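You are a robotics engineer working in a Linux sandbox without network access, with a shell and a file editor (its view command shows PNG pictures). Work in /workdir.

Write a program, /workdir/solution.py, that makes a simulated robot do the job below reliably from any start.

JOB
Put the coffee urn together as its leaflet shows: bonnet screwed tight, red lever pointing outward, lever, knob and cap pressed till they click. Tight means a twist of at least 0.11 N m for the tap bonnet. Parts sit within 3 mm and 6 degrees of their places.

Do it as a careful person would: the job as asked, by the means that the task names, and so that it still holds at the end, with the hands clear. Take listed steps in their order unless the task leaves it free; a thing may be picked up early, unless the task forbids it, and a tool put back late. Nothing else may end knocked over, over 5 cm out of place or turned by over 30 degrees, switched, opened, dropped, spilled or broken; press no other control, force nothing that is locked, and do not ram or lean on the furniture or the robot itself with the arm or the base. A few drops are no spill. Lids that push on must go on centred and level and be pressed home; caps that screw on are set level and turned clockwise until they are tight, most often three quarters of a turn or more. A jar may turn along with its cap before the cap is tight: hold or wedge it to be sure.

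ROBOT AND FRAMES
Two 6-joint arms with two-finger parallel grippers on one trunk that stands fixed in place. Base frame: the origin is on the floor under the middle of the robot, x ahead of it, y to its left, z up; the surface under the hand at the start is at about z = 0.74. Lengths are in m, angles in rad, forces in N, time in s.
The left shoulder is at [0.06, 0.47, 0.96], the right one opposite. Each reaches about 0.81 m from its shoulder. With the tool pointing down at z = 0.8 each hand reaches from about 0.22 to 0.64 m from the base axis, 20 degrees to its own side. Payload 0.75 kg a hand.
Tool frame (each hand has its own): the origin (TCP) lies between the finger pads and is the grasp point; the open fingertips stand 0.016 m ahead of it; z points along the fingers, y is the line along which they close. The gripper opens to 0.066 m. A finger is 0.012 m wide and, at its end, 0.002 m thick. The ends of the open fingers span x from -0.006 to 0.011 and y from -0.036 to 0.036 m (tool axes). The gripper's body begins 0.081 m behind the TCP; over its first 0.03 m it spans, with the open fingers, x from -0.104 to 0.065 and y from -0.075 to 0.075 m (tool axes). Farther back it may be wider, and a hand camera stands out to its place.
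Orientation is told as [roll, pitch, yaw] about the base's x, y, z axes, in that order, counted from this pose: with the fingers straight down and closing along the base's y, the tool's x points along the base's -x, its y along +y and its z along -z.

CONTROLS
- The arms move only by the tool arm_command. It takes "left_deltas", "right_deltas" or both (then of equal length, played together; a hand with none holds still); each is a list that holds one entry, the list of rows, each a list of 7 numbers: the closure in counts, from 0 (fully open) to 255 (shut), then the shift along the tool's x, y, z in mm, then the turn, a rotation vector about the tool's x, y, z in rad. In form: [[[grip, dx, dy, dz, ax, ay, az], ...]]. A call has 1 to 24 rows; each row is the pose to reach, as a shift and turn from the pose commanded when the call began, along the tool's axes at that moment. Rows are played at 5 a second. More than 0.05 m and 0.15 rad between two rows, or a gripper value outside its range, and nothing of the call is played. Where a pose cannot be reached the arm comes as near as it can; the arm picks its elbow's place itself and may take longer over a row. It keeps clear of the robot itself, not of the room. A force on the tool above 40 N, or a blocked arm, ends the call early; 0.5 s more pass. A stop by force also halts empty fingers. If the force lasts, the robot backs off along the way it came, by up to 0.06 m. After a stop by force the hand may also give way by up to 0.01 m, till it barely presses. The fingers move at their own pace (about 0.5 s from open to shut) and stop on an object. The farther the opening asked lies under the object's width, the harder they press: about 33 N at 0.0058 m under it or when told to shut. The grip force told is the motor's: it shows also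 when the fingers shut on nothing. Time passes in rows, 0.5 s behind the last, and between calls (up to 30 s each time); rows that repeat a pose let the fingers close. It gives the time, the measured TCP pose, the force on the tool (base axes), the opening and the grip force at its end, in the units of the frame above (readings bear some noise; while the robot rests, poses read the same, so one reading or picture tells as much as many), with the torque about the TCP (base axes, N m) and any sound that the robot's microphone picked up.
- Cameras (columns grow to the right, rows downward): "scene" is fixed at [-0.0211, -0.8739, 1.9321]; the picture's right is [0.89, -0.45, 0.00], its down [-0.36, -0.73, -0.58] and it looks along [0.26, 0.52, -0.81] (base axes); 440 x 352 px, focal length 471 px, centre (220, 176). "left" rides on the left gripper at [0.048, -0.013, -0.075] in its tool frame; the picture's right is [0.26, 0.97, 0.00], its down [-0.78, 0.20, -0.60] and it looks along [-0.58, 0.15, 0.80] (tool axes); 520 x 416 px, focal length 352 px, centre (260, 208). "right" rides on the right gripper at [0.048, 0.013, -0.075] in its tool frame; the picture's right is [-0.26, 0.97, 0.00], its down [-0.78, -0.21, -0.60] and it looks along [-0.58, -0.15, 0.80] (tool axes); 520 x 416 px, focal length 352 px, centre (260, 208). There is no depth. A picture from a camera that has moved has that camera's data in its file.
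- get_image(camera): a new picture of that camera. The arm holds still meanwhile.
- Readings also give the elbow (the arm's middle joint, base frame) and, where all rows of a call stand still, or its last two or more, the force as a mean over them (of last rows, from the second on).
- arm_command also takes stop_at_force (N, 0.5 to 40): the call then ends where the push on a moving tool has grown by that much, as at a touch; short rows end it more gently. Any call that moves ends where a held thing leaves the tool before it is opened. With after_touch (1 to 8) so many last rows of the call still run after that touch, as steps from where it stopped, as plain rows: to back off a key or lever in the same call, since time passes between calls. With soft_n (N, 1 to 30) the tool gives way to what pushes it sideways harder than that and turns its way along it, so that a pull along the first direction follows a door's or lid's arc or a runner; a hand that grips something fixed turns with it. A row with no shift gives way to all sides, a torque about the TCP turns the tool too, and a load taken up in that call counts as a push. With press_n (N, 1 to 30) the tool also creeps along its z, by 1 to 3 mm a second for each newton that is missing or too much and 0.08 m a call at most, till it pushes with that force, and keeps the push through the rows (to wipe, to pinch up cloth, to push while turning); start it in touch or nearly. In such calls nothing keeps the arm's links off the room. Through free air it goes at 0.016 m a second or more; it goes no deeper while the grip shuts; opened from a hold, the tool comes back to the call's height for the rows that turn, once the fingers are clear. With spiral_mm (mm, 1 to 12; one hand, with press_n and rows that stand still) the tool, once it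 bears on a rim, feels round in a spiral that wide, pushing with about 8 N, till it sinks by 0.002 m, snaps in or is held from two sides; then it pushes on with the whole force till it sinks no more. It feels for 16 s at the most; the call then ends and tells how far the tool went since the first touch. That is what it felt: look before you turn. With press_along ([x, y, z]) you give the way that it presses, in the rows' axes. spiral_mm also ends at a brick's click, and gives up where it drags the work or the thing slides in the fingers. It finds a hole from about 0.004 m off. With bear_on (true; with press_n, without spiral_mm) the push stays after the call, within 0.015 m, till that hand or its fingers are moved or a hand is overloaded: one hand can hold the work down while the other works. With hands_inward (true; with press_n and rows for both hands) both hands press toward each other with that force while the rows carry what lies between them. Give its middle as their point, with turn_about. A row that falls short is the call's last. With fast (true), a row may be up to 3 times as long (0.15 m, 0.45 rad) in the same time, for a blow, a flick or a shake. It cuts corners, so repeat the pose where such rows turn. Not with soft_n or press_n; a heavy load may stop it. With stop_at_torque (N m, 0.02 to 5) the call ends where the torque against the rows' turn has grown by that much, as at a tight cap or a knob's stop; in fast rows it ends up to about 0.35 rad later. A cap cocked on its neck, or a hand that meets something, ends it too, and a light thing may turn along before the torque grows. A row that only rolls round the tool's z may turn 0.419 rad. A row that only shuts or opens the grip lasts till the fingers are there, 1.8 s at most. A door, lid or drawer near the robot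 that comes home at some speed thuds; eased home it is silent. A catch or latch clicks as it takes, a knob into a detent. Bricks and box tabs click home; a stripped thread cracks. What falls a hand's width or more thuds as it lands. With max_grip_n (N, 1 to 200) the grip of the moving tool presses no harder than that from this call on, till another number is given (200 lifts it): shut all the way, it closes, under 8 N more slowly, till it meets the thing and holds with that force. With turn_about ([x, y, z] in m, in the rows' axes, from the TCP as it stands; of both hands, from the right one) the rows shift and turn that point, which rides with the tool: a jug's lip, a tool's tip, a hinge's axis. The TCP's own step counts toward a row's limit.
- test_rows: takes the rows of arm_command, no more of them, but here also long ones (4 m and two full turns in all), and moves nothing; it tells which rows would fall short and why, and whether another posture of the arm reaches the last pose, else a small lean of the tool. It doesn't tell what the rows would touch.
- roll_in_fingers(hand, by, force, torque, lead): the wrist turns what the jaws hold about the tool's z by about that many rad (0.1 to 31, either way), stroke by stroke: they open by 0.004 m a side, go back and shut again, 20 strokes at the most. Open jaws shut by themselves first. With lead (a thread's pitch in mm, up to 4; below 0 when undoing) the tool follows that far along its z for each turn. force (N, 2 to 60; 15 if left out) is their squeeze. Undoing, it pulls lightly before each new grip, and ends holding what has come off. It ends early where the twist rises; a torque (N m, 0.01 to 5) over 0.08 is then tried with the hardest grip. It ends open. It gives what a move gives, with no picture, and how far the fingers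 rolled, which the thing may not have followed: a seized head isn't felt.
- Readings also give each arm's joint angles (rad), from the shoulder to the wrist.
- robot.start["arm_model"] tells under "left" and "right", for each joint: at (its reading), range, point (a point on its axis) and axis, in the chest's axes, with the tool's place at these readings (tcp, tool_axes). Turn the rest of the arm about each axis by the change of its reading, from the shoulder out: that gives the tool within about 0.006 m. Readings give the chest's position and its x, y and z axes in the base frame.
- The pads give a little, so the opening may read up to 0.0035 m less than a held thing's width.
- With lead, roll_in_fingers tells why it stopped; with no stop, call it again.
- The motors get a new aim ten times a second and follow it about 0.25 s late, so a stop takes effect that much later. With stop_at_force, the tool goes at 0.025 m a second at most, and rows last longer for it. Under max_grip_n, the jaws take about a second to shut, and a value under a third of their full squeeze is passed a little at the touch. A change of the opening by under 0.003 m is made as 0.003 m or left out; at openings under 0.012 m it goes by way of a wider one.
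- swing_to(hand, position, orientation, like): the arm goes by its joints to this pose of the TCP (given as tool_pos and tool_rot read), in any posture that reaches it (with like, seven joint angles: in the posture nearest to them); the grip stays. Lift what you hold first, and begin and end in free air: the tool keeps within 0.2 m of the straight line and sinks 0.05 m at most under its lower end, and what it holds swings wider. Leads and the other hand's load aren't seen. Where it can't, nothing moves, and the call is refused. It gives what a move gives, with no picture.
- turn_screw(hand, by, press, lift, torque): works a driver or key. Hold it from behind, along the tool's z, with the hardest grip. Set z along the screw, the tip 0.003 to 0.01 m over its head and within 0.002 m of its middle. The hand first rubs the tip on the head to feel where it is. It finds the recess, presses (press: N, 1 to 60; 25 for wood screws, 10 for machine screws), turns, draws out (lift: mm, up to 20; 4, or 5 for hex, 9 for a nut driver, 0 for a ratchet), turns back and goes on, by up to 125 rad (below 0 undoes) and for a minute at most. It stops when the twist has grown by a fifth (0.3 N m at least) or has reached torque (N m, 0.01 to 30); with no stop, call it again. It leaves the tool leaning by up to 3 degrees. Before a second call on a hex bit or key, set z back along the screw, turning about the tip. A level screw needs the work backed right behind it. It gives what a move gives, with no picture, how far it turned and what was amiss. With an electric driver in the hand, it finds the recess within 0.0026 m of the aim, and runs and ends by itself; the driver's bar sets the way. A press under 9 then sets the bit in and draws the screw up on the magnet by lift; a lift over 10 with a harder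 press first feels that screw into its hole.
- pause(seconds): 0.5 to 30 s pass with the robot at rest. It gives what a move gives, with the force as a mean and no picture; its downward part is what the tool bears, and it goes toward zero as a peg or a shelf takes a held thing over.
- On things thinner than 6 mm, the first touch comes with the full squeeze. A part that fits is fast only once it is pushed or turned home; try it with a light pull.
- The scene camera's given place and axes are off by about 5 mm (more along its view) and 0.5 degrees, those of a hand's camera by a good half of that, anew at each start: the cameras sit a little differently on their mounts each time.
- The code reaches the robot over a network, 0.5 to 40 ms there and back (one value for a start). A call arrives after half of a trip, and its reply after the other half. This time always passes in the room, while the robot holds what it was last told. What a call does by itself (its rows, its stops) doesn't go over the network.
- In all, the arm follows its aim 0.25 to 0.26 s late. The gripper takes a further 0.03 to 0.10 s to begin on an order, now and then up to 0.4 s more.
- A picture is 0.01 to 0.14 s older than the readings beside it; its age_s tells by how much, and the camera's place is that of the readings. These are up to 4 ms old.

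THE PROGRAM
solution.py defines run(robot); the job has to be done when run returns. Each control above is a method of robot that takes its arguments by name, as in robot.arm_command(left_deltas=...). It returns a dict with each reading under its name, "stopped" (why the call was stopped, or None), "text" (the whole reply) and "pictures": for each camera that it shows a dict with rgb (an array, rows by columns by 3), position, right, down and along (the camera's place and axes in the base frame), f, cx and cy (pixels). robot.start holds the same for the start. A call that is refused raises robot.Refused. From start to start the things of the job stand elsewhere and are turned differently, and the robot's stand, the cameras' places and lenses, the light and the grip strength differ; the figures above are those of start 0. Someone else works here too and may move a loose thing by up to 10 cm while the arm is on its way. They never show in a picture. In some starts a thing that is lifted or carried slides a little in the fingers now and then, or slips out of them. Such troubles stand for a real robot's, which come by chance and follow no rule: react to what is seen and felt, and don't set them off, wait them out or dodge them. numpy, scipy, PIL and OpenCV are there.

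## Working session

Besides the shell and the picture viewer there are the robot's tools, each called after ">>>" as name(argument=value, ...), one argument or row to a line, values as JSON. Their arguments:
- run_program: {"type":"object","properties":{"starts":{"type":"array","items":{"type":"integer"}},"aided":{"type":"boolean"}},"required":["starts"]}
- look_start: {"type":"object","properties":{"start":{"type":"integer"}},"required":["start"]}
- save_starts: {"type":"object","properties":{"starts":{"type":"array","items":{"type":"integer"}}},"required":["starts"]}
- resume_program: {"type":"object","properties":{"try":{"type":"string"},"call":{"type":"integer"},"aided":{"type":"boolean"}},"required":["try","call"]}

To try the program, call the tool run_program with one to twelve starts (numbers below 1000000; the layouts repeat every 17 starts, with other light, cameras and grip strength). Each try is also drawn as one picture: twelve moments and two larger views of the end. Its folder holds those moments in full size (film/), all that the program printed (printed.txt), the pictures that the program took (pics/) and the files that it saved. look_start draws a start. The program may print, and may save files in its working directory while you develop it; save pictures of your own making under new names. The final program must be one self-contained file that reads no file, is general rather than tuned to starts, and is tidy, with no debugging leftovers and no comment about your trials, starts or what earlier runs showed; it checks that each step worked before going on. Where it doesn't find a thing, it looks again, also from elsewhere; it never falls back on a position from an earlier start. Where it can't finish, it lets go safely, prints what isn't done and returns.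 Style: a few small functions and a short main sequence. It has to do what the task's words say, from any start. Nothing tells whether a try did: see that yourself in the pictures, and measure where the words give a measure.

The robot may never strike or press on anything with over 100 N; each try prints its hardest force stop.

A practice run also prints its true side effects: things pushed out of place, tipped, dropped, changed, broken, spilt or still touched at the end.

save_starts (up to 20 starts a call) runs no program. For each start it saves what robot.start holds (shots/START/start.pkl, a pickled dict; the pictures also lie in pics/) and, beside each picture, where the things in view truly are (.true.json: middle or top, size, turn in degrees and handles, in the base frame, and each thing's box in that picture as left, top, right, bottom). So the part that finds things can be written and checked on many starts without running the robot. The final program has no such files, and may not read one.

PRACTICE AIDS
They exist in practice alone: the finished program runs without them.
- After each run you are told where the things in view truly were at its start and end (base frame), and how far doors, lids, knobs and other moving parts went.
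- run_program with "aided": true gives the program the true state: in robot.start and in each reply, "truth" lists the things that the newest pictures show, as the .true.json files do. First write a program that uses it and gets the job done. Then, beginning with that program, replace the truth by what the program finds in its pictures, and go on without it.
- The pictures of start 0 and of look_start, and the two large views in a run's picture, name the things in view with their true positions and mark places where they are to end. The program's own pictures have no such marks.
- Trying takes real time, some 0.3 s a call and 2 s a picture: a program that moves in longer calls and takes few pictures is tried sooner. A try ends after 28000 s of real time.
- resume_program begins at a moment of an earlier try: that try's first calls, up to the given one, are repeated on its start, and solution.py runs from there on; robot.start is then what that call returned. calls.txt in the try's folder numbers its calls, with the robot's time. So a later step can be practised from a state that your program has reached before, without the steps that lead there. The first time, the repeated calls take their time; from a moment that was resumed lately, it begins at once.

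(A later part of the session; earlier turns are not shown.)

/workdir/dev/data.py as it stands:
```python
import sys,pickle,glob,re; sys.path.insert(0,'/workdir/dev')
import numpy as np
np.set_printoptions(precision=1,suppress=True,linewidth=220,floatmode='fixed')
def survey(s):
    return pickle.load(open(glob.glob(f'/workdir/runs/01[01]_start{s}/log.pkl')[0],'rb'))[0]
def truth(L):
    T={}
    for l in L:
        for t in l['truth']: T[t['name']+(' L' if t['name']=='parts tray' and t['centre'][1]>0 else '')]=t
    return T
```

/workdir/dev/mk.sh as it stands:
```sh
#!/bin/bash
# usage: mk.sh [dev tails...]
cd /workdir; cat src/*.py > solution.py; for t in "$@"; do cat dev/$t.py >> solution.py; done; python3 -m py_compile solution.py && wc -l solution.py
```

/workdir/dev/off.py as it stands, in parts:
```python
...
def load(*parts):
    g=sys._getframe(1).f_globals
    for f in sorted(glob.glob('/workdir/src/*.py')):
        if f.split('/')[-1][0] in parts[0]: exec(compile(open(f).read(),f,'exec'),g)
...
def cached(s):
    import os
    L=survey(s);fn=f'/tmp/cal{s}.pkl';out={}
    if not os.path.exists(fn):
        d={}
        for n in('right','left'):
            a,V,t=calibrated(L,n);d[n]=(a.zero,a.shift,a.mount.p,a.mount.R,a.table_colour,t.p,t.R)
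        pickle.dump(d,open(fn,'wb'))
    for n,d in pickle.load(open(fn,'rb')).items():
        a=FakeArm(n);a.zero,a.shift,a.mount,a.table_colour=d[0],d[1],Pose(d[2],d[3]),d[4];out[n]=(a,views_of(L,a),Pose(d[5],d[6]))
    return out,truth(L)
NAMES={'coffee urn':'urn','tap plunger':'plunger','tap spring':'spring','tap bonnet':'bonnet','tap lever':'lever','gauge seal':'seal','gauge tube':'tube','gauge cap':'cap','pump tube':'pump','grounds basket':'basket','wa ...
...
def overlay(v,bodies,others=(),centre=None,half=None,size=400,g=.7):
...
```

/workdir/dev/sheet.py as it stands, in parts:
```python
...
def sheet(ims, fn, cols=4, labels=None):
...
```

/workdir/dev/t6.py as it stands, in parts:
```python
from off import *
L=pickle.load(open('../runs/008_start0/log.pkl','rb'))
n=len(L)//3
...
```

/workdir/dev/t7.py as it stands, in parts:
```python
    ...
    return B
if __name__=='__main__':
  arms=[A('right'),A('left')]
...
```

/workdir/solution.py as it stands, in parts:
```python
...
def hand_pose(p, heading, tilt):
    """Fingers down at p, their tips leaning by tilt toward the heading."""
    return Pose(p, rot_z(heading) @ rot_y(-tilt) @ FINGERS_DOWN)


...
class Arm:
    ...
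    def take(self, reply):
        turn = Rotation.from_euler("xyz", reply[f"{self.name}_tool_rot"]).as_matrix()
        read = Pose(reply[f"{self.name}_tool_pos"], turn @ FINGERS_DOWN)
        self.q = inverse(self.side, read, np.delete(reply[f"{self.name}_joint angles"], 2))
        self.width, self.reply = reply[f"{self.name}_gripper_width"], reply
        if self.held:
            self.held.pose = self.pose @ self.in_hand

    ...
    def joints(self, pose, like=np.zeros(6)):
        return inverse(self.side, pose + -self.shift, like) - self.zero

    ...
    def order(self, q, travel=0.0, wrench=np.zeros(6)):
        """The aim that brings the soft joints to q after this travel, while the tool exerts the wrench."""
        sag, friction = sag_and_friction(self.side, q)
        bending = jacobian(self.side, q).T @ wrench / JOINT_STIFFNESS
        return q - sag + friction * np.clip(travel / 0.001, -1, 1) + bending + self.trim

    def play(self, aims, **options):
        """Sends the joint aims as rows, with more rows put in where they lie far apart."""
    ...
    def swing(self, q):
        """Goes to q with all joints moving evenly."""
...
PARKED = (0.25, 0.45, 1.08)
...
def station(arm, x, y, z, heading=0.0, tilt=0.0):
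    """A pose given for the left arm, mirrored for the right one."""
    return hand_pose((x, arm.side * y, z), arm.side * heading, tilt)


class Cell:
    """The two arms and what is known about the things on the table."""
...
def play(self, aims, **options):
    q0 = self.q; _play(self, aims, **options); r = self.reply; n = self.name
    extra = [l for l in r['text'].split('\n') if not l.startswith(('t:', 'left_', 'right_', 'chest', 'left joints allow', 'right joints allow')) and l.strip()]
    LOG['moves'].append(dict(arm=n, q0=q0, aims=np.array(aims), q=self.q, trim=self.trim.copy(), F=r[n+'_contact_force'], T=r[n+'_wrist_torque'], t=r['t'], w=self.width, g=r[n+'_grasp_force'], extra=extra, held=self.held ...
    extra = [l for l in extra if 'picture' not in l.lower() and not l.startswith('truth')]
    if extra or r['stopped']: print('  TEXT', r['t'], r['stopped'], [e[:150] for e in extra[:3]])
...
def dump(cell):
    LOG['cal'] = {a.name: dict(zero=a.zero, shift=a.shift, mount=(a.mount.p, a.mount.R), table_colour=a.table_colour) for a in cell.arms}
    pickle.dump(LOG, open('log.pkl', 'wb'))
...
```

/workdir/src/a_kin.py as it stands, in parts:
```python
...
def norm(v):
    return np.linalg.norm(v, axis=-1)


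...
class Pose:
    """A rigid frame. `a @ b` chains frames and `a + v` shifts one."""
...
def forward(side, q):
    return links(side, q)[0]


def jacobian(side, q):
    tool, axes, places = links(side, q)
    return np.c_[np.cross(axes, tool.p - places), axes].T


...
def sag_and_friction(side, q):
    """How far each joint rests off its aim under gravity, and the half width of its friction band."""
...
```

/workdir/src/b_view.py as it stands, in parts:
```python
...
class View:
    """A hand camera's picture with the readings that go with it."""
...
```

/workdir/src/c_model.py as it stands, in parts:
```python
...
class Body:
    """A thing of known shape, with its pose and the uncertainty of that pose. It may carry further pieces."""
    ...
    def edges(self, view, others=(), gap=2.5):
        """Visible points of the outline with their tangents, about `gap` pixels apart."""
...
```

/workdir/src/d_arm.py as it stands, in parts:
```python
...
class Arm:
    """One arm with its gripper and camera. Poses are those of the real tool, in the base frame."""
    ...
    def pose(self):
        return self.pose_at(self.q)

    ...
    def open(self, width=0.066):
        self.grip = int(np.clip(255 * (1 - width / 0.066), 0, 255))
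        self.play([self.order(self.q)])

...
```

```bash
cd /workdir/dev && cat > rl.py <<'E'
from off import *
load('deg')
class Run:
    def __init__(s,name):
        s.dir=sorted(glob.glob(f'/workdir/runs/{name}*'))[-1];s.L=pickle.load(open(s.dir+'/log.pkl','rb'));s.cache={}
    def arm(s,n):
        a=Arm.__new__(Arm);c=s.L['cal'][n];a.name=n;a.side=1 if n=='left' else -1;a.zero=c['zero'];a.shift=c['shift'];a.mount=Pose(*c['mount']);a.table_colour=c['table_colour'];a.held=None;return a
    def view(s,i):
        if i not in s.cache:
            d=s.L['views'][i];a=s.arm(d['arm']);a.q=d['q'];a.width=d['width']
            v=View(a,dict(d,rgb=cv2.imdecode(d['jpg'],1)));v.truth={NAMES.get(t['name'],t['name']):t for t in d['truth'] or []};v.index=i;s.cache[i]=v
        return s.cache[i]
    def body(s,d):
        b=Body(d['name'],Pose(*d['pose']),{k:Pose(*v) for k,v in d['pieces'].items()});b.covariance=d['cov'];return b
    def fit(s,i):
        f=s.L['fits'][i];return s.view(f['view']),s.body(f['before']),s.body(f['after']),[s.body(o) for o in f['others']],f
    def show(s,i,size=390,which='after',full=False):
        v,b0,b1,o,f=s.fit(i);b=b1 if which=='after' else b0
        if full or 'urn' in b.pieces: im=cv2.resize(overlay(v,[b],o),(size,size*4//5),interpolation=cv2.INTER_AREA)
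        else:
            P=b.edges(v,o)[0];P=P if len(P) else b.pose.p[None];c=(P.max(0)+P.min(0))/2;im=overlay(v,[b],o,c,max(.018,.6*norm(P.max(0)-P.min(0))),size)
        return im,f"{i} {f['tag'][-8:]} {list(b.pieces)[-1]} {f['quality']:.2f}"
    def raw(s,i,size=390): return cv2.resize(gam(s.view(i).rgb)[::-1,::-1],(size,size*4//5),interpolation=cv2.INTER_AREA),f'v{i}'
if __name__=='__main__':
    r=Run(sys.argv[1]);A=sys.argv[2:];size=520 if len(A)<=3 else 390 if len(A)<=8 else 310
    o=[r.raw(int(a[1:]),size) if a[0]=='v' else r.show(int(a[1:]),size,full=True) if a[0]=='F' else r.show(int(a[1:]),size,'before') if a[0]=='b' else r.show(int(a),size) for a in A]
    sheet([x[0] for x in o],'/workdir/view/a.png',min(len(A),1560//size),[x[1] for x in o])
E
python3 rl.py 013 0 1 2 9 v24 v25 F11 F8; sed -n 151,215p ../runs/013_start18/printed.txt | cut -c1-150
```

```text
 push 13 h 118.8 lat [-17.6  -5.4] lean 5.4 F [5.1 3.9 4.7] T [  8.0 -13.0   1.0]
 push 17 h 101.9 lat [-28.3  -6.6] lean 7.9 F [6.4 5.5 4.2] T [2.0 4.0 3.0]
 push 21 h 80.7 lat [-39.8  -7.3] lean 10.4 F [2.9 4.2 6.5] T [ 13.0 -26.0  12.0]
 ease h 83.2 lat [-38.3  -2.8] lean 9.5 F [ 3.8  4.6 -1.1] T [  6.0 -10.0  13.0]
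 TRUTH 88 z [ 0.0 17.0] lat [-22.7 122.3] tilt 180 yaw 9.0 urn [590.5 -90.4 740.0] 0
== pump 21:05:23
 route right 1.0 tilt 40 None
  fit58 v89 glance<scout urn+tap q0.15 d [-0.6 -2.6 -1.2  0.0  0.0 -0.0]
  fit59 v90 glance<scout urn q0.15 d [ 0.1 -0.7 -0.2  0.0 -0.0 -0.0]
  fit60 v91 glance<study urn q0.14 d [ 0.1  0.1  0.1 -0.0  0.0  0.0]
  fit61 v92 glance<study urn q0.12 d [ 0.2  0.2 -0.0 -0.0  0.0  0.0]
  fit62 v93 glance<pick pump q0.47 d [-3.1 -1.3  1.0  0.1 -0.1  0.0]
  fit63 v94 glance<study pump q0.49 d [ 0.9  2.6  2.0 -0.2 -0.0  0.2]
  fit64 v95 glance<study pump q0.48 d [ 0.2  0.1  0.1 -0.0 -0.0 -0.0]
  fit65 v96 glance<pick pump q0.51 d [ 0.0 -0.2  0.0 -0.1  0.0 -0.0]
 width 10.8 33.2
  fit66 v97 check_hold<mech pump q0.53 d [ 0.3  0.2 -0.3  0.1 -0.0 -0.0]
 hover h 48.5 lat [2.2 1.4] lean 0.5 F [1.4 1.1 4.1] T [ -7.0 -13.0   2.0]
 floor 16
 lowered h 48.3 lat [1.1 1.0] lean 0.4 F [-1.3 -1.4  4.1] T [ 11.0 -27.0   5.0]
 push 3 h 48.1 lat [0.2 0.4] lean 0.3 F [ 4.2  4.0 10.6] T [ 11.0 -28.0   5.0]
 push 6 h 48.2 lat [-4.0 -0.5] lean 0.6 F [ 3.1  5.1 14.3] T [  4.0 -32.0   6.0]
 push 9 h 46.1 lat [-15.2  -2.3] lean 2.0 F [ 2.7  5.0 16.8] T [  7.0 -30.0   6.0]
 ease h 46.4 lat [-17.6  -4.1] lean 2.4 F [-2.7 -2.7  0.0] T [ 15.0 -12.0   2.0]
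 TRUTH 99 z [ 36.0 194.0] lat [ 54.0 -22.9] tilt 15 yaw 39.0 urn [590.5 -90.4 740.0] 0
== basket 21:06:25
 route right 0.8 tilt 30 None
  fit67 v100 glance<scout urn+tap q0.09 d [-2.0  1.8 -0.1 -0.0 -0.0  0.0]
  fit68 v101 glance<scout pump q0.07 d [-0.3  0.5  0.0 -0.0 -0.0  0.0]
  fit69 v102 glance<study pump q0.08 d [ 0.0 -0.1  0.1 -0.0 -0.0  0.0]
  fit70 v103 glance<study pump q0.07 d [-0.4 -0.0  0.3 -0.0 -0.0  0.0]
  fit71 v104 glance<pick basket q0.52 d [-1.9 -0.8  1.0 -0.2  0.7  0.0]
  fit72 v105 glance<study basket q0.46 d [-0.3 -0.6 -0.1 -0.1 -0.1  0.2]
  fit73 v106 glance<study basket q0.54 d [ 0.2  0.6  0.2  0.1 -0.1 -0.1]
  fit74 v107 glance<pick basket q0.43 d [-0.1  0.3  0.6 -0.0 -0.1 -0.1]
 width 19.099999999999998 33.0
  fit75 v108 check_hold<mech basket q0.53 d [-1.5 -1.1  1.4 -0.0  0.4 -0.8]
 hover h 186.5 lat [1.9 0.2] lean 0.5 F [6.7 3.9 8.4] T [10.0 27.0  4.0]
 floor 105.5
 lowered h 186.4 lat [ 1.0 -0.2] lean 0.3 F [5.0 3.1 6.1] T [ 7.0 22.0  1.0]
 push 3 h 185.8 lat [ 0.4 -0.9] lean 0.5 F [5.8 4.7 8.9] T [41.0  1.0 -8.0]
 push 6 h 180.6 lat [-4.5 -5.8] lean 1.5 F [ 5.6  4.2 10.7] T [19.0 28.0  3.0]
 push 9 h 175.1 lat [ -6.1 -15.7] lean 3.2 F [11.3  6.0 15.5] T [27.0 32.0 -9.0]
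 ease h 175.3 lat [ -6.0 -16.0] lean 3.0 F [-0.7 -2.1  3.5] T [31.0  3.0 -2.0]
 TRUTH 110 z [ 21.0 176.0] lat [ 5.3 -2.0] tilt 58 yaw 273.0 urn [590.5 -90.4 740.0] 0
== spreader 21:07:32
 route left 2.2 tilt 0 [300.0  -0.0 740.0]
  fit76 v111 glance<pick spreader q0.59 d [-0.6 -0.1  0.8 -0.1 -0.3 -0.0]
  fit77 v112 glance<study spreader q0.60 d [-0.0 -0.1 -0.0 -0.0 -0.0 -0.0]
  fit78 v113 glance<study spreader q0.65 d [ 0.1 -0.1  0.1 -0.0 -0.0  0.0]
  fit79 v114 glance<pick spreader q0.61 d [-0.2  0.1  0.2 -0.0 -0.0  0.0]
  fit80 v115 check_hold<set_down spreader q0.52 d [ 0.5 -0.5 -0.1 -0.2 -0.0 -0.1]
 route right 0.8 tilt 30 None
  fit81 v116 glance<scout urn+tap q0.10 d [ 0.4 -1.8 -0.7  0.0  0.0 -0.0]
  fit82 v117 glance<scout pump+basket q0.08 d [-0.4 -0.3 -0.4  0.0 -0.0 -0.0]
  fit83 v118 glance<study pump+basket q0.07 d [ 0.1  0.1  0.0  0.0  0.0 -0.0]
  fit84 v119 glance<study pump+basket q0.06 d [-0.1 -0.0  0.1  0.0 -0.0 -0.0]
  fit85 v120 glance<pick spreader q0.43 d [ 0.8  1.4 -1.4  0.1 -0.2 -0.0]
  fit86 v121 glance<study spreader q0.37 d [-0.6 -0.4  0.8 -0.1  0.0  0.0]
  fit87 v122 glance<study spreader q0.28 d [ 0.0 -0.0  0.1 -0.1 -0.0 -0.0]
  fit88 v123 glance<pick spreader q0.24 d [ 0.4 -0.1 -0.0  0.0  0.0 -0.0]
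 width 21.6 33.0
  fit89 v124 check_hold<mech spreader q0.34 d [ 1.9 -2.3  1.5 -0.1 -0.3  0.4]
 hover h 184.1 lat [ 2.8 -1.6] lean 0.5 F [3.8 1.8 5.7] T [19.0 13.0  1.0]
 floor 132
```

View /workdir/view/a.png

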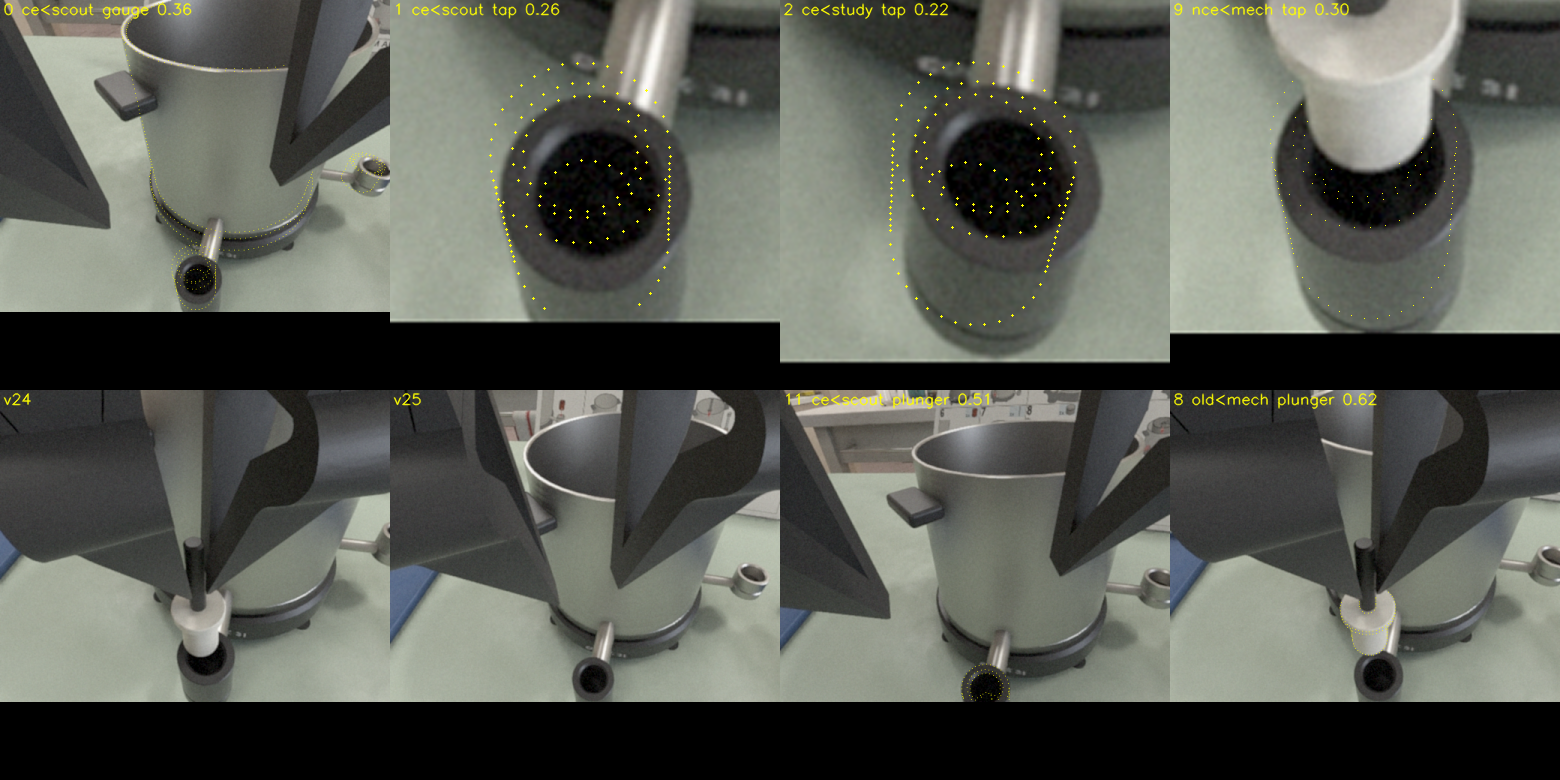

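```bash
cd /workdir/dev && cat > t9.py <<'E'
from rl import *
r=Run(sys.argv[1]);M=r.L['moves']
for n,side in(('right',-1),('left',1)):
    X=[];Y=[];S=[]
    for m in M:
        if m['arm']!=n: continue
        q=m['q'];tau=-jacobian(side,q).T@np.r_[m['F'],m['T']];X.append(m['aims'][-1]-q);Y.append(tau);S.append(sag_and_friction(side,q)[0])
    X,Y,S=map(np.array,(X,Y,S))
    for j in range(6):
        A=np.c_[X[:,j],S[:,j],np.ones(len(X))];c=np.linalg.lstsq(A,Y[:,j],rcond=None)[0]
        print(n,j,'K,Ksag,c',np.round(c,2),'res %.3f std %.3f'%((Y[:,j]-A@c).std(),Y[:,j].std()),'lag std %.1f'%(1000*X[:,j].std()))
for i,m in enumerate(M[:34]):
    side=-1;a=m['aims'];q=m['q']
    goal=a[-1]+sag_and_friction(side,q)[0]-m['trim']
    print(i,len(a),'want',(goal-m['q0'])*1000,'err',(q-goal)*1000,'trim',m['trim']*1000,'mm',(forward(side,q).p-forward(side,goal).p)*1000)
E
python3 t9.py 013
```

```text
right 0 K,Ksag,c [69.3  0.0 -0.0] res 0.330 std 0.417 lag std 3.7
right 1 K,Ksag,c [230.2 228.7  -0.1] res 1.174 std 2.549 lag std 9.5
right 2 K,Ksag,c [199.6 295.4  -0.4] res 1.263 std 2.056 lag std 7.9
right 3 K,Ksag,c [38.2 99.2 -0.0] res 0.176 std 0.253 lag std 4.0
right 4 K,Ksag,c [ 88.5 133.9   0.1] res 0.648 std 0.811 lag std 5.2
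right 5 K,Ksag,c [  5.8 -55.4   0.0] res 0.036 std 0.047 lag std 5.0
left 0 K,Ksag,c [16.8  0.0  0.0] res 0.318 std 0.320 lag std 1.9
left 1 K,Ksag,c [273.4 265.6  -0.4] res 1.224 std 4.447 lag std 14.8
left 2 K,Ksag,c [272.1 432.3  -0.6] res 1.664 std 3.425 lag std 10.4
left 3 K,Ksag,c [12.0 87.9 -0.0] res 0.130 std 0.143 lag std 4.4
left 4 K,Ksag,c [126.4 141.8  -0.1] res 0.669 std 1.490 lag std 10.1
left 5 K,Ksag,c [    2.1 -1608.3     0.0] res 0.033 std 0.037 lag std 5.7
0 1 want [ 0.0 -0.1 -0.0  0.0 -0.0  0.0] err [-1.9 -4.5  4.0  0.0  0.7  3.1] trim [0.0 0.0 0.0 0.0 0.0 0.0] mm [-1.3 -0.5 -0.3]
1 5 want [  50.6   56.7 -103.1   -7.4   50.0   48.8] err [ 0.8  0.3 -4.3 -3.5  1.7  3.7] trim [0.0 0.0 0.0 0.0 0.0 0.0] mm [0.6 0.4 1.2]
2 7 want [-104.3 -103.1  189.9   19.2  -91.6 -105.2] err [-5.4  2.8  1.0  2.7  1.4 -5.3] trim [0.0 0.0 0.0 0.0 0.0 0.0] mm [ 1.3 -2.3 -1.9]
3 1 want [ 0.0 -0.0  0.0  0.0  0.0 -0.0] err [ 0.1 -0.5  0.4 -0.9 -1.8  1.2] trim [0.0 0.0 0.0 0.0 0.0 0.0] mm [0.3 0.1 0.2]
4 5 want [-32.4  85.0 -99.9  -0.6   9.4 -34.0] err [ 3.6  0.7  1.0 -3.3 -0.1  8.6] trim [0.0 0.0 0.0 0.0 0.0 0.0] mm [-0.6  0.1 -0.4]
5 6 want [  69.6 -175.6  193.6    7.2   -7.8   64.4] err [-1.4  2.2  4.4  3.7 -0.8 -0.1] trim [0.0 0.0 0.0 0.0 0.0 0.0] mm [-1.5 -1.2 -1.4]
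6 7 want [ -48.6  206.5  -29.8  -58.1 -192.4   25.3] err [ 1.5 -3.7  2.7 -3.0  5.0  6.6] trim [0.0 0.0 0.0 0.0 0.0 0.0] mm [-1.0 -1.2  0.5]
7 5 want [-12.6  74.1  12.8 -28.3 -89.4  21.5] err [-3.1 -0.4 -1.4  2.4  4.7 -6.1] trim [0.0 0.0 0.0 0.0 0.0 0.0] mm [ 0.2 -0.7  0.3]
8 2 want [ 0.0 -0.0  0.0  0.0 -0.0  0.0] err [ 1.9 -0.2 -0.1 -4.0  0.2 10.1] trim [ 1.2  0.1  0.6 -1.0 -1.9  2.4] mm [0.1 0.1 0.1]
9 6 want [   0.0 -140.4  -34.2   55.6  168.3  -72.6] err [-0.1  6.9 -3.5 -1.7 -5.5  3.4] trim [ 1.2  0.1  0.6 -1.0 -1.9  2.4] mm [ 1.4  1.1 -1.0]
10 5 want [ -0.6  22.0  57.6 -11.0 -81.3   4.6] err [ 0.7  1.4  1.0 -2.0 -4.4  3.2] trim [ 1.2  0.1  0.6 -1.0 -1.9  2.4] mm [ 0.3  0.4 -1.0]
11 4 want [-0.7 -1.4 -1.0  2.0  4.4 -3.2] err [ 0.7 -0.0  2.1  2.5 -4.7  1.5] trim [ 1.0 -0.4  0.2 -0.2 -0.1  1.2] mm [-0.4  0.9 -0.5]
12 4 want [-0.7  0.0 -2.1 -2.5  4.7 -1.5] err [ 1.2  0.1  2.0 -1.2 -3.1  1.5] trim [ 0.7 -0.4 -0.7 -1.1  1.7  0.6] mm [-0.3  0.4 -0.6]
13 4 want [-1.2 -0.1 -2.0  1.2  3.1 -1.5] err [ 0.5 -0.1 -3.1 -1.1  2.2  0.8] trim [ 0.2 -0.5 -1.5 -0.6  3.0 -0.0] mm [0.2 0.4 1.0]
14 4 want [-0.5  0.1  3.0  1.1 -2.2 -0.8] err [-0.8 -3.0  4.6  1.1  1.1 -2.1] trim [-0.0 -0.4 -0.3 -0.2  2.1 -0.3] mm [-0.6 -1.0  0.2]
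15 4 want [ 1.2  5.1 -1.0 -1.4 -6.6  3.1] err [-1.3 -2.2 -1.2 -4.6 -1.4 -1.3] trim [ 0.3  0.8 -2.1 -0.7  1.7  0.5] mm [ 1.7 -0.5  1.7]
16 4 want [1.3 2.2 1.2 4.6 1.4 1.3] err [-0.8 -0.4 -3.6  3.8  3.2 -0.8] trim [ 0.8  1.7 -1.6  1.2  2.2  1.0] mm [0.1 0.4 1.3]
17 4 want [ 0.8  0.4  3.6 -3.8 -3.2  0.8] err [-0.8 -3.5 -0.3  4.0  0.8 -1.1] trim [ 1.1  1.9 -0.2 -0.3  0.9  1.4] mm [-0.0  0.3  2.1]
18 4 want [ 0.8  3.5  0.3 -3.9 -0.8  1.1] err [-0.3 -2.9 -2.4  0.8  3.4  0.7] trim [ 1.5  3.3 -0.0 -1.9  0.6  1.8] mm [0.2 0.1 2.3]
19 4 want [ 0.3  2.9  2.4 -0.8 -3.4 -0.7] err [ 0.1  0.6 -5.2 -0.7  3.5 -1.2] trim [ 1.6  4.4  0.9 -2.2 -0.8  1.5] mm [0.5 0.4 1.2]
20 4 want [ -0.0   2.3   9.3   0.4 -10.5   1.9] err [ 0.2 -7.3  1.5 -1.0 -4.2  2.8] trim [ 1.6  4.2  3.0 -2.0 -2.2  2.0] mm [0.8 0.7 3.9]
21 3 want [-0.0 19.8 15.6 -1.4  0.3  2.8] err [  0.7 -19.6 -15.2  -0.8  -1.0  -3.3] trim [ 1.6  4.2  3.0 -2.0 -2.2  2.0] mm [ 4.0  4.8 16.2]
22 3 want [ 0.0 24.1 23.2 -1.3  5.0  2.9] err [  0.7 -24.8 -21.1  -1.4  -6.4  -1.2] trim [ 1.6  4.2  3.0 -2.0 -2.2  2.0] mm [ 6.2  7.2 21.2]
23 3 want [-0.0 28.3 30.8 -0.9  9.6  3.0] err [  3.4 -34.4 -18.0  -3.9 -11.4   4.6] trim [ 1.6  4.2  3.0 -2.0 -2.2  2.0] mm [ 6.3  8.8 25.6]
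24 2 want [ 0.0 -0.0  0.0 -0.0  0.0  0.0] err [ 0.0 -1.5  2.1  1.6 -2.2 -0.7] trim [ 1.6  4.2  3.0 -2.0 -2.2  2.0] mm [-0.2  0.2  0.3]
25 1 want [ 0.0 -0.0 -0.0 -0.0  0.0  0.0] err [-0.1  0.2  3.1  0.0 -3.3 -0.1] trim [ 1.6  4.2  3.0 -2.0 -2.2  2.0] mm [-0.1 -0.2 -1.0]
26 7 want [  7.1 -81.0 -71.6   3.7 152.7  -7.1] err [ 0.8  6.7  3.5  0.5 -6.2  2.0] trim [ 1.6  4.2  3.0 -2.0 -2.2  2.0] mm [-0.3  0.5 -4.7]
27 1 want [ 0.0  0.0 -0.0 -0.0  0.0  0.0] err [-0.1  0.0  0.3  0.2 -0.3 -1.1] trim [ 1.6  4.2  3.0 -2.0 -2.2  2.0] mm [-0.0  0.0 -0.1]
28 5 want [ 52.6  50.8 -87.9 -13.1  45.9  50.6] err [ 6.5  9.6 -5.3 -5.9  1.3  8.5] trim [ 1.6  4.2  3.0 -2.0 -2.2  2.0] mm [-1.7  2.3 -3.6]
29 7 want [-114.6 -103.4  166.3   35.0  -86.0 -116.0] err [ 0.2  5.6  4.5 -3.1 -6.2  2.8] trim [ 1.6  4.2  3.0 -2.0 -2.2  2.0] mm [-0.0 -0.5 -4.2]
30 1 want [ 0.0  0.0  0.0 -0.0  0.0  0.0] err [ 0.5  0.6  0.1  3.0 -3.1  0.5] trim [ 1.6  4.2  3.0 -2.0 -2.2  2.0] mm [-0.2  0.9 -0.2]
31 5 want [ -45.3   63.8 -100.8   -2.7   22.9  -52.2] err [-0.9  4.7  1.0 -1.9 -1.5 -4.3] trim [ 1.6  4.2  3.0 -2.0 -2.2  2.0] mm [-0.7 -0.6 -1.5]
32 6 want [ 100.5 -131.5  194.7   12.4  -38.2  111.9] err [-2.4  8.1  2.7  3.0 -5.6 -1.1] trim [ 1.6  4.2  3.0 -2.0 -2.2  2.0] mm [-1.4 -0.3 -2.6]
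33 7 want [ -85.9  173.5  -59.9  -79.7 -127.0   13.7] err [ 6.2  7.7  0.2 -1.5  0.8  5.1] trim [ 1.6  4.2  3.0 -2.0 -2.2  2.0] mm [-1.5  1.1 -1.9]
```

```bash
cd /workdir/dev && cat > t10.py <<'E'
from rl import *
r=Run(sys.argv[1]);M=r.L['moves']
np.set_printoptions(precision=2)
for n,side in(('right',-1),('left',1)):
    m_=[m for m in M if m['arm']==n]
    X=np.array([m['aims'][-1]-m['q'] for m in m_]);S=np.array([sag_and_friction(side,m['q'])[0] for m in m_])
    J=np.array([jacobian(side,m['q']) for m in m_]);F=np.array([m['F'] for m in m_]);T=np.array([m['T'] for m in m_])
    Y=-np.einsum('nij,ni->nj',J[:,:3],F);Z=-np.einsum('nij,ni->nj',J[:,3:],T)
    for nm,W in (('F only',Y),('T only',Z)):
      for j in range(6):
        A=np.c_[X[:,j],S[:,j],np.ones(len(X))];c=np.linalg.lstsq(A,W[:,j],rcond=None)[0]
        print(n,nm,j,c,'res %.3f std %.3f'%((W[:,j]-A@c).std(),W[:,j].std()))
    break
np.set_printoptions(precision=1)
for i in range(0,30):
    print(i,'lag',(X[i]+S[i])*1000,'Yx10',Y[i,:5]*10,'Zx100',Z[i]*100)
E
python3 t10.py 013
```

```text
right F only 0 [68.30  0.00 -0.04] res 0.335 std 0.419
right F only 1 [227.27 223.17  -0.10] res 1.229 std 2.547
right F only 2 [198.56 285.99  -0.36] res 1.314 std 2.080
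right F only 3 [34.93 79.27 -0.02] res 0.169 std 0.234
right F only 4 [ 82.58 125.40   0.10] res 0.723 std 0.855
right F only 5 [ 0.00 -0.00  0.00] res 0.000 std 0.000
right T only 0 [ 0.98  0.00 -0.00] res 0.042 std 0.042
right T only 1 [ 2.95  5.57 -0.03] res 0.134 std 0.138
right T only 2 [ 0.99  9.41 -0.03] res 0.137 std 0.138
right T only 3 [ 3.25 19.91 -0.01] res 0.075 std 0.079
right T only 4 [5.91 8.54 0.02] res 0.137 std 0.141
right T only 5 [  5.82 -55.36   0.00] res 0.036 std 0.047
0 lag [ 1.9  4.5 -4.0 -0.0 -0.7 -3.1] Yx10 [ 0.5  1.1 -2.7  0.5 -2.5] Zx100 [  3.0 -16.9 -16.9  -1.5 -16.9  -2.9]
1 lag [-0.8 -0.3  4.3  3.5 -1.7 -3.7] Yx10 [ 1.8 -6.5 -1.9  0.6  1.3] Zx100 [-3.0 -4.8 -4.8  5.5 -4.8  3.9]
2 lag [ 5.4 -2.8 -1.0 -2.7 -1.4  5.3] Yx10 [ 2.0 -6.3 -0.0  0.7  2.8] Zx100 [ -1.0 -14.2 -14.2  -2.4 -14.2   0.2]
3 lag [-0.1  0.5 -0.4  0.9  1.8 -1.2] Yx10 [ -5.5 -11.1 -13.3  -1.7  -6.5] Zx100 [-3.0 14.9 14.9  5.3 14.8  4.1]
4 lag [-3.6 -0.7 -1.0  3.3  0.1 -8.6] Yx10 [-1.3  3.0  9.7 -0.1  4.5] Zx100 [  1.0 -13.4 -13.4   0.0 -13.5   0.4]
5 lag [ 1.4 -2.2 -4.4 -3.7  0.8  0.1] Yx10 [ 1.2 -6.6 -9.3  0.3 -1.4] Zx100 [ 3.0 16.4 16.4 -3.0 16.1 -4.5]
6 lag [-1.5  3.7 -2.7  3.0 -5.0 -6.6] Yx10 [ 0.4 -3.5 -9.2 -0.4 -3.9] Zx100 [-0.0 13.5 13.5 -2.1 13.7 -1.4]
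7 lag [ 3.1  0.4  1.4 -2.4 -4.7  6.1] Yx10 [-0.3  4.6 10.9  0.6  4.4] Zx100 [  1.0 -16.2 -16.2   1.1 -16.6   0.8]
8 lag [-0.7  0.3  0.6  3.0 -2.1 -7.7] Yx10 [ 1.1 -0.4 -1.3  0.4 -0.7] Zx100 [ 1.0  9.9  9.9 -3.1 10.3 -2.0]
9 lag [ 1.4 -6.7  4.0  0.8  3.7 -1.0] Yx10 [0.2 0.8 9.2 0.7 5.2] Zx100 [  6.0 -14.9 -14.9  -7.7 -14.7  -4.1]
10 lag [ 0.6 -1.3 -0.5  1.0  2.5 -0.7] Yx10 [-3.0 12.3 17.7 -0.9 10.2] Zx100 [-0.0  3.4  3.4  2.2  3.4  0.4]
11 lag [ 0.2 -0.4 -1.9 -2.6  4.6 -0.3] Yx10 [ 5.0  2.6 11.2  1.6  8.6] Zx100 [ 1.0 -1.7 -1.7 -7.9 -1.7 -2.4]
12 lag [-0.5 -0.5 -2.7  0.1  4.9 -0.9] Yx10 [ 0.3 -3.0  0.7  0.1  2.0] Zx100 [-2.0  9.8  9.8  2.4  9.8  2.3]
13 lag [-0.3 -0.3  1.6  0.5  0.8 -0.8] Yx10 [-3.5  4.9  9.5 -1.1  6.2] Zx100 [ 3.0  3.7  3.7 -3.9  3.7 -3.6]
14 lag [ 0.8  2.6 -4.8 -1.3  1.0  1.8] Yx10 [  5.3 -14.3 -19.9   1.7 -11.1] Zx100 [ 2.0 16.7 16.7  4.5 16.7 -1.0]
15 lag [ 1.6  3.0 -0.9  4.0  3.1  1.8] Yx10 [-0.0  1.2  3.6  0.0  2.6] Zx100 [-4.0 -6.3 -6.3 -0.1 -6.3  3.8]
16 lag [ 1.6  2.1  2.0 -2.6 -1.0  1.9] Yx10 [-1.1  5.6  4.3 -0.3  1.3] Zx100 [ -2.0 -10.9 -10.9   4.7 -10.9   2.7]
17 lag [ 2.0  5.4  0.2 -4.3  0.1  2.4] Yx10 [-0.5  6.7  9.3 -0.2  5.2] Zx100 [ -0.0 -14.2 -14.2   0.7 -14.2   0.1]
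18 lag [ 1.8  6.2  2.4 -2.8 -2.8  1.1] Yx10 [ -1.2  -6.2 -21.0  -0.4 -15.6] Zx100 [ 2.0 16.7 16.7 -7.2 16.7 -3.2]
19 lag [ 1.5  3.8  6.2 -1.6 -4.3  2.7] Yx10 [ 1.7 -1.0  2.6  0.5  2.7] Zx100 [ -1.0 -10.2 -10.2   5.2 -10.2   1.9]
20 lag [ 1.4 11.5  1.5 -1.0  2.0 -0.8] Yx10 [-1.6 28.2 22.1 -0.5  7.0] Zx100 [ -0.0 -13.5 -13.5  -0.0 -13.5   0.0]
21 lag [ 0.9 23.8 18.2 -1.2 -1.1  5.3] Yx10 [-1.5 74.4 46.2 -0.4  8.1] Zx100 [  2.0 -22.5 -22.5  -3.0 -22.5  -2.4]
22 lag [ 0.8 29.0 24.2 -0.6  4.2  3.2] Yx10 [-6.6 90.1 62.9 -1.9 15.8] Zx100 [ 2.0  7.6  7.6  3.3  7.6 -1.2]
23 lag [-1.8 38.6 21.0  1.9  9.3 -2.5] Yx10 [-2.7 84.0 49.3 -0.6  6.5] Zx100 [-4.0 25.3 25.3  3.8 25.4  4.2]
24 lag [ 1.5  5.7  1.0 -3.5  0.1  2.7] Yx10 [-6.4 31.6 30.2 -1.9 12.5] Zx100 [ -3.0 -27.3 -27.3   7.4 -27.3   4.5]
25 lag [ 1.7  4.0 -0.1 -2.0  1.1  2.1] Yx10 [-2.0  9.3 17.1 -0.6 10.8] Zx100 [  1.0 -19.4 -19.4   4.8 -19.4   0.2]
26 lag [ 0.8 -2.5 -0.5 -2.5  4.0  0.0] Yx10 [-0.9  4.4 18.5 -0.3 14.8] Zx100 [  1.0 -15.4 -15.4  -2.5 -15.4  -1.4]
27 lag [ 1.6  4.1  2.8 -2.2 -1.9  3.1] Yx10 [ 3.0  6.5 10.0  1.0  6.0] Zx100 [ -2.0 -15.6 -15.6   0.6 -15.6   2.1]
28 lag [-5.0 -5.4  8.3  3.9 -3.4 -6.5] Yx10 [-1.3  0.3  1.2 -0.3  0.9] Zx100 [-0.0  6.6  6.6  3.7  6.4  0.5]
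29 lag [ 1.3 -1.4 -1.5  1.1  4.1 -0.8] Yx10 [ 1.6 -5.5 -3.5  0.3 -0.7] Zx100 [ 1.0 12.2 12.2 -6.0 12.3 -3.6]
```

```bash
cd /workdir
cat > dev/m2.py <<'E'
def run(robot):
    cell = Cell(robot); arm = cell.arms[0]; R = []
    cell.arms[1].swing(cell.arms[1].joints(station(cell.arms[1], *PARKED)))
    q0 = arm.joints(hand_pose((0.40, -0.1, 1.02), 0.6, 0.3)); arm.swing(q0)
    def rec(tag):
        r = arm.reply; R.append((tag, arm.aim.copy(), arm.q.copy(), np.delete(r['right_joint angles'], 2), np.array(r['right_contact_force']), np.array(r['right_wrist_torque']), r['t']))
    base = arm.order(q0); arm.play([base] * 2); rec('base')
    for k in range(4): arm.take(robot.pause(seconds=0.5)); rec('pause')
    for k in range(5): arm.play([base]); rec('zero')
    for k in range(3): arm.play([base] * 5); rec('zero5')
    for k in list(range(1, 11)) + list(range(9, -11, -1)) + list(range(-9, 1)):
        arm.play([base + 0.002 * k * np.array([1, 1, -1, 1, 1, 1])]); rec(f'st{k}')
    pickle.dump((q0, base, R), open('log.pkl', 'wb'))
    for tag, aim, q, qr, F, T, t in R: print(tag, t, (q - q0) * 1000, F, T * 100)
E
dev/mk.sh hooks m2
```

```text
1070 solution.py
```

>>> run_program(
  starts=[18],
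)

```text
start 18: the program ran to its end; ended at 47 s after 55 calls; force stops 0; side effects: none; picture: runs/014_start18/film.png
truly, at the start (base frame, m): coffee urn middle [0.543, -0.079, 0.827], turned -94.0 degrees; pump tube middle [0.47, -0.542, 0.813], turned 136.0 degrees; grounds basket middle [0.515, -0.353, 0.768], turned 70.0 degrees; water spreader middle [0.342, 0.244, 0.761], turned -86.0 degrees; urn lid middle [0.491, 0.321, 0.763], turned -86.0 degrees; tap plunger middle [0.248, -0.323, 0.773], turned -163.0 degrees; tap spring middle [0.323, -0.48, 0.752], turned 121.0 degrees; gauge seal middle [0.292, -0.335, 0.757], turned 41.0 degrees; gauge tube middle [0.455, -0.45, 0.805], turned -90.0 degrees; sight knob middle [0.331, 0.404, 0.758], turned -12.0 degrees; tap bonnet middle [0.35, -0.403, 0.761], turned -54.0 degrees; tap lever middle [0.284, -0.243, 0.754], turned -157.0 degrees; gauge cap middle [0.349, -0.314, 0.752], turned -73.0 degrees; parts tray middle [0.43, 0.302, 0.746], turned -86.0 degrees; parts tray middle [0.42, -0.365, 0.755], turned -90.0 degrees
truly, at the end (base frame, m): coffee urn middle [0.543, -0.079, 0.827], turned -94.0 degrees; pump tube middle [0.47, -0.542, 0.813], turned 136.0 degrees; grounds basket middle [0.515, -0.353, 0.768], turned 70.0 degrees; water spreader middle [0.342, 0.244, 0.761], turned -86.0 degrees; urn lid middle [0.491, 0.321, 0.763], turned -86.0 degrees; tap plunger middle [0.248, -0.323, 0.773], turned -163.0 degrees; tap spring middle [0.323, -0.48, 0.752], turned 121.0 degrees; gauge seal middle [0.292, -0.335, 0.757], turned 41.0 degrees; gauge tube middle [0.455, -0.45, 0.805], turned -90.0 degrees; tap bonnet middle [0.35, -0.403, 0.761], turned -54.0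 degrees; tap lever middle [0.284, -0.243, 0.754], turned -157.0 degrees; gauge cap middle [0.349, -0.314, 0.752], turned -73.0 degrees; parts tray middle [0.42, -0.365, 0.755], turned -90.0 degrees; parts tray middle [0.43, 0.302, 0.746], turned -86.0 degrees
7  18.1] [-2.4 -3.5 -1.3] [4.0 1.0 0.0]
st10 24.1 [ 18.9   4.6 -11.5  15.9  10.7  19.9] [-2.5 -3.4 -2.0] [ 2.0 -3.0  2.0]
st9 24.9 [ 18.9   4.5 -11.8  15.9  11.0  19.9] [-2.7 -2.6 -0.8] [ 0.0 -5.0 -2.0]
st8 25.6 [ 17.6   4.9 -12.0  16.3  10.8  18.6] [-0.7 -0.9 -0.2] [-4.0 -2.0 -1.0]
st7 26.3 [ 14.1   4.9 -12.8  18.0  13.2  14.7] [-0.8 -1.5 -0.4] [ 1.0 -1.0 -1.0]
st6 27.1 [ 11.4   5.3 -13.7  18.8  13.6  11.7] [-2.3 -1.2 -0.6] [-2.0 -2.0  1.0]
st5 27.8 [ 12.2   6.1 -14.8   8.8  13.5  14.9] [-0.3 -0.2  1.7] [-10.0  13.0   0.0]
st4 28.6 [ 11.3   6.0 -14.6   9.1  13.3  13.9] [1.4 1.1 1.3] [-5.0  8.0 -1.0]
st3 29.3 [  7.3   5.8 -13.9  10.2  12.6   9.7] [-0.2  0.2  1.0] [-4.0  7.0 -4.0]
st2 30.1 [ 6.7  4.7 -4.9  3.9  0.1  9.8] [2.9 3.9 1.7] [-6.0 12.0 -2.0]
st1 30.8 [ 3.5  4.4 -2.8  6.0 -0.1  4.3] [ 1.1  0.9 -1.1] [2.0 6.0 0.0]
st0 31.6 [ 3.8  4.2 -2.5  0.8 -1.0  4.4] [1.7 2.6 0.1] [-6.0 11.0 -1.0]
st-1 32.3 [-0.1  4.3 -2.5  2.0 -1.2  0.3] [2.9 3.3 0.6] [-8.0  7.0  2.0]
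st-2 33.0 [-1.6  3.8 -2.1 -1.0 -0.3 -2.0] [3.2 2.7 0.3] [-6.0  8.0 -4.0]
st-3 33.8 [-4.5  5.2 -4.3 -2.2  0.7 -4.5] [1.1 1.8 0.6] [ 7.0 -1.0 -1.0]
st-4 34.5 [-7.6  5.5 -0.6 -1.6 -4.6 -7.3] [5.5 5.5 1.1] [-6.0 18.0 -4.0]
st-5 35.3 [-10.9   4.4   0.5  -1.9  -6.6 -11.3] [4.1 4.0 0.3] [-5.0  2.0  0.0]
st-6 36.0 [-11.8   1.9   4.3  -9.1  -9.1 -11.3] [5.8 6.0 1.8] [-11.0  15.0  -2.0]
st-7 36.8 [-11.5  -0.5   7.5  -9.8 -11.9 -10.8] [4.7 5.0 1.3] [-3.0 13.0 -2.0]
st-8 37.5 [-16.0  -2.0  11.4 -11.2 -14.0 -12.5] [4.5 6.0 2.0] [-11.0   9.0  -1.0]
st-9 38.3 [-16.9  -3.6  12.4 -20.1 -15.3 -13.9] [5.5 5.9 1.8] [-10.0  14.0  -4.0]
st-10 39.0 [-18.5  -4.7  13.8 -19.8 -16.9 -15.5] [3.6 4.3 1.2] [-1.0  8.0  1.0]
st-9 39.8 [-18.6  -4.9  13.9 -19.8 -16.7 -15.7] [4.8 5.2 1.3] [-10.0  14.0  -2.0]
st-8 40.5 [-18.6  -5.1  13.6 -13.8 -16.7 -22.6] [3.1 4.4 0.7] [-11.0   2.0   0.0]
st-7 41.2 [-19.0  -5.7  14.1 -11.6 -17.1 -23.8] [3.4 3.9 0.6] [-7.0  6.0 -1.0]
st-6 42.0 [-15.8  -6.3  15.8 -10.9 -17.3 -19.0] [4.0 5.2 1.8] [-15.0   8.0   0.0]
st-5 42.8 [-13.6  -6.4  16.4 -12.2 -14.3 -15.5] [ 0.0 -0.3 -1.6] [ 13.0 -11.0   3.0]
st-4 43.5 [-10.3  -6.7  16.1 -10.8 -14.1 -13.8] [ 0.3 -0.6 -1.4] [ 10.0 -12.0   2.0]
st-3 44.3 [ -5.7  -6.0  14.3  -9.5 -11.1 -10.1] [-1.9 -2.2 -2.7] [  8.0 -14.0   0.0]
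st-2 45.1 [ -4.7  -7.2  13.2 -10.7  -9.6  -7.0] [-1.7 -3.0 -2.2] [ 8.0 -6.0  4.0]
st-1 45.8 [-5.5 -6.9  7.5 -1.0 -3.5 -8.7] [-3.4 -3.9 -2.4] [  9.0 -11.0   1.0]
st0 46.6 [-1.9 -7.1  8.0 -3.2 -4.2 -5.5] [-2.8 -4.3 -3.3] [ 10.0 -11.0   3.0]
```

```bash
cd /workdir && head -24 runs/014_start18/printed.txt; python3 - <<'E'
import pickle,numpy as np
np.set_printoptions(precision=1,suppress=True,linewidth=200,floatmode='fixed')
q0,base,R=pickle.load(open('runs/014_start18/log.pkl','rb'))
print(q0,(base-q0)*1000)
for tag,aim,q,qr,F,T,t in R[13:]: print(tag,(qr-q0)*1000,end=' | ')
E
```

```text
base 4.0 [ 2.4  0.0 -1.0 -6.4  0.6  4.4] [-1.2 -0.9 -0.4] [-2.0  0.0  0.0]
pause 5.1 [ 2.4 -0.0 -1.6 -6.4  1.2  4.3] [-1.5 -0.2 -0.4] [-1.0  1.0  0.0]
pause 6.1 [ 1.6 -0.1 -1.8 -4.1  0.9  2.8] [ 0.0 -1.4 -1.1] [ 0.0 -4.0  4.0]
pause 7.2 [ 2.0 -0.6 -1.4 -4.2  1.0  3.2] [-0.9 -0.6 -1.0] [ 2.0 -2.0  1.0]
pause 8.2 [ 2.2 -1.9  0.7 -4.9 -1.6  3.7] [-1.0 -1.2 -0.5] [-2.0  0.0  0.0]
zero 8.9 [ 2.2 -2.0  0.4 -4.9 -1.3  3.7] [-0.4 -1.6 -1.7] [-1.0 -1.0  2.0]
zero 9.7 [ 2.2 -1.4 -0.4 -4.8 -1.0  3.6] [-0.5 -0.7 -0.9] [-4.0 -2.0  2.0]
zero 10.4 [ 2.2 -1.5 -0.7 -4.8 -0.7  3.6] [-0.7 -0.8 -0.8] [ 0.0 -5.0  1.0]
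zero 11.2 [ 2.2 -1.5 -1.0 -4.8 -0.4  3.5] [ 0.1 -0.7 -1.2] [ 7.0 -6.0  0.0]
zero 11.9 [ 2.3 -1.2 -1.4 -4.9 -0.2  3.7] [-0.9 -0.3 -1.0] [-1.0 -2.0  3.0]
zero5 13.5 [ 2.3 -1.2 -1.7 -4.9  0.1  3.7] [-1.1  0.1 -1.3] [-3.0 -4.0  0.0]
zero5 15.0 [ 2.6 -1.2 -1.8 -4.9  0.1  4.0] [-0.4 -0.4 -0.2] [ 0.0 -1.0  0.0]
zero5 16.6 [ 2.6 -1.2 -2.1 -4.9  0.5  4.0] [ 0.9 -0.2 -0.3] [-4.0 -1.0  2.0]
st1 17.3 [ 2.1 -2.0 -0.9  4.1 -0.2  3.3] [2.8 2.9 1.1] [-15.0   5.0   1.0]
st2 18.0 [ 2.1 -2.0 -0.6  4.1 -0.5  3.3] [1.4 1.7 0.9] [-11.0   3.0  -3.0]
st3 18.8 [ 3.9 -1.8 -1.5  5.4  5.0  6.4] [-2.9 -4.1 -2.6] [  4.0 -10.0   4.0]
st4 19.5 [ 5.4 -1.3 -4.0  7.1  6.5  7.2] [-3.1 -3.4 -1.5] [ 5.0 -9.0 -1.0]
st5 20.3 [ 9.1 -0.8 -5.3  8.0  7.1 10.3] [-3.0 -2.5 -2.0] [11.0 -6.0 -2.0]
st6 21.0 [ 9.7  0.2 -7.6 10.9  9.5 11.8] [-4.1 -4.5 -2.7] [  9.0 -14.0   1.0]
st7 21.8 [11.0  0.4 -8.1 10.6 10.0 13.1] [-3.1 -4.4 -0.6] [ 3.0 -4.0  1.0]
st8 22.6 [16.2  2.3 -9.0 11.6 10.7 17.9] [-3.9 -4.6 -2.7] [  9.0 -13.0   3.0]
st9 23.4 [ 17.2   4.0 -11.1  16.4  10.7  18.1] [-2.4 -3.5 -1.3] [4.0 1.0 0.0]
st10 24.1 [ 18.9   4.6 -11.5  15.9  10.7  19.9] [-2.5 -3.4 -2.0] [ 2.0 -3.0  2.0]
st9 24.9 [ 18.9   4.5 -11.8  15.9  11.0  19.9] [-2.7 -2.6 -0.8] [ 0.0 -5.0 -2.0]
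[ 0.9  0.3  1.3 -0.1  1.2  0.3] [  0.0 -17.8  -8.1  -0.4  -1.6   0.0]
st1 [ 2.5 -0.7 -2.5  3.2  1.2  3.9] | st2 [ 2.5 -0.7 -2.5  3.2  1.2  3.9] | st3 [ 2.5 -0.7 -2.5  7.2  6.2  3.9] | st4 [ 4.5 -0.7 -5.5  7.2  8.2  4.9] | st5 [ 9.5 -0.7 -5.5  7.2  8.2  9.9] | st6 [ 9.5 -0.7 -7.5 12.2  9.2  9.9] | st7 [ 9.5 -0.7 -7.5 12.2  9.2  9.9] | st8 [15.5  3.3 -9.5 12.2 11.2 15.9] | st9 [ 16.5   4.3 -12.5  17.2  13.2  16.9] | st10 [ 18.5   4.3 -12.5  17.2  15.2  18.9] | st9 [ 18.5   4.3 -14.5  17.2  15.2  18.9] | st8 [ 16.5   4.3 -14.5  17.2  15.2  16.9] | st7 [ 13.5   4.3 -14.5  17.2  15.2  13.9] | st6 [ 11.5   6.3 -14.5  17.2  15.2  11.9] | st5 [ 11.5   6.3 -14.5  10.2  13.2  11.9] | st4 [ 11.5   6.3 -14.5  10.2  13.2  11.9] | st3 [  8.5   6.3 -14.5  10.2  13.2   8.9] | st2 [ 6.5  6.3 -7.5  5.2  2.2  6.9] | st1 [ 4.5  6.3 -5.5  5.2  2.2  4.9] | st0 [ 2.5  4.3 -5.5  1.2  2.2  3.9] | st-1 [-0.5  4.3 -4.5  1.2  2.2 -0.1] | st-2 [-2.5  4.3 -4.5 -1.8  1.2 -3.1] | st-3 [-4.5  4.3 -4.5 -1.8  1.2 -5.1] | st-4 [-7.5  4.3  1.5 -1.8 -5.8 -9.1] | st-5 [-11.5   4.3   1.5  -1.8  -5.8 -12.1] | st-6 [-11.5   1.3   4.5 -10.8  -9.8 -12.1] | st-7 [-11.5  -0.7   6.5 -10.8 -10.8 -12.1] | st-8 [-16.5  -0.7   9.5 -10.8 -10.8 -14.1] | st-9 [-16.5  -3.7  11.5 -18.8 -14.8 -16.1] | st-10 [-17.5  -3.7  11.5 -18.8 -14.8 -16.1] | st-9 [-17.5  -3.7  11.5 -18.8 -14.8 -16.1] | st-8 [-17.5  -5.7  13.5 -13.8 -14.8 -23.1] | st-7 [-17.5  -5.7  13.5 -12.8 -14.8 -23.1] | st-6 [-16.5  -5.7  15.5 -10.8 -16.8 -19.1] | st-5 [-14.5  -5.7  15.5 -10.8 -12.8 -17.1] | st-4 [ -9.5  -5.7  15.5 -10.8 -12.8 -14.1] | st-3 [ -5.5  -5.7  15.5 -10.8 -10.8  -9.1] | st-2 [ -5.5  -5.7  11.5 -10.8  -7.8  -9.1] | st-1 [-5.5 -5.7  6.5 -1.8 -2.8 -9.1] | st0 [-2.5 -5.7  6.5 -1.8 -2.8 -7.1] | 
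```

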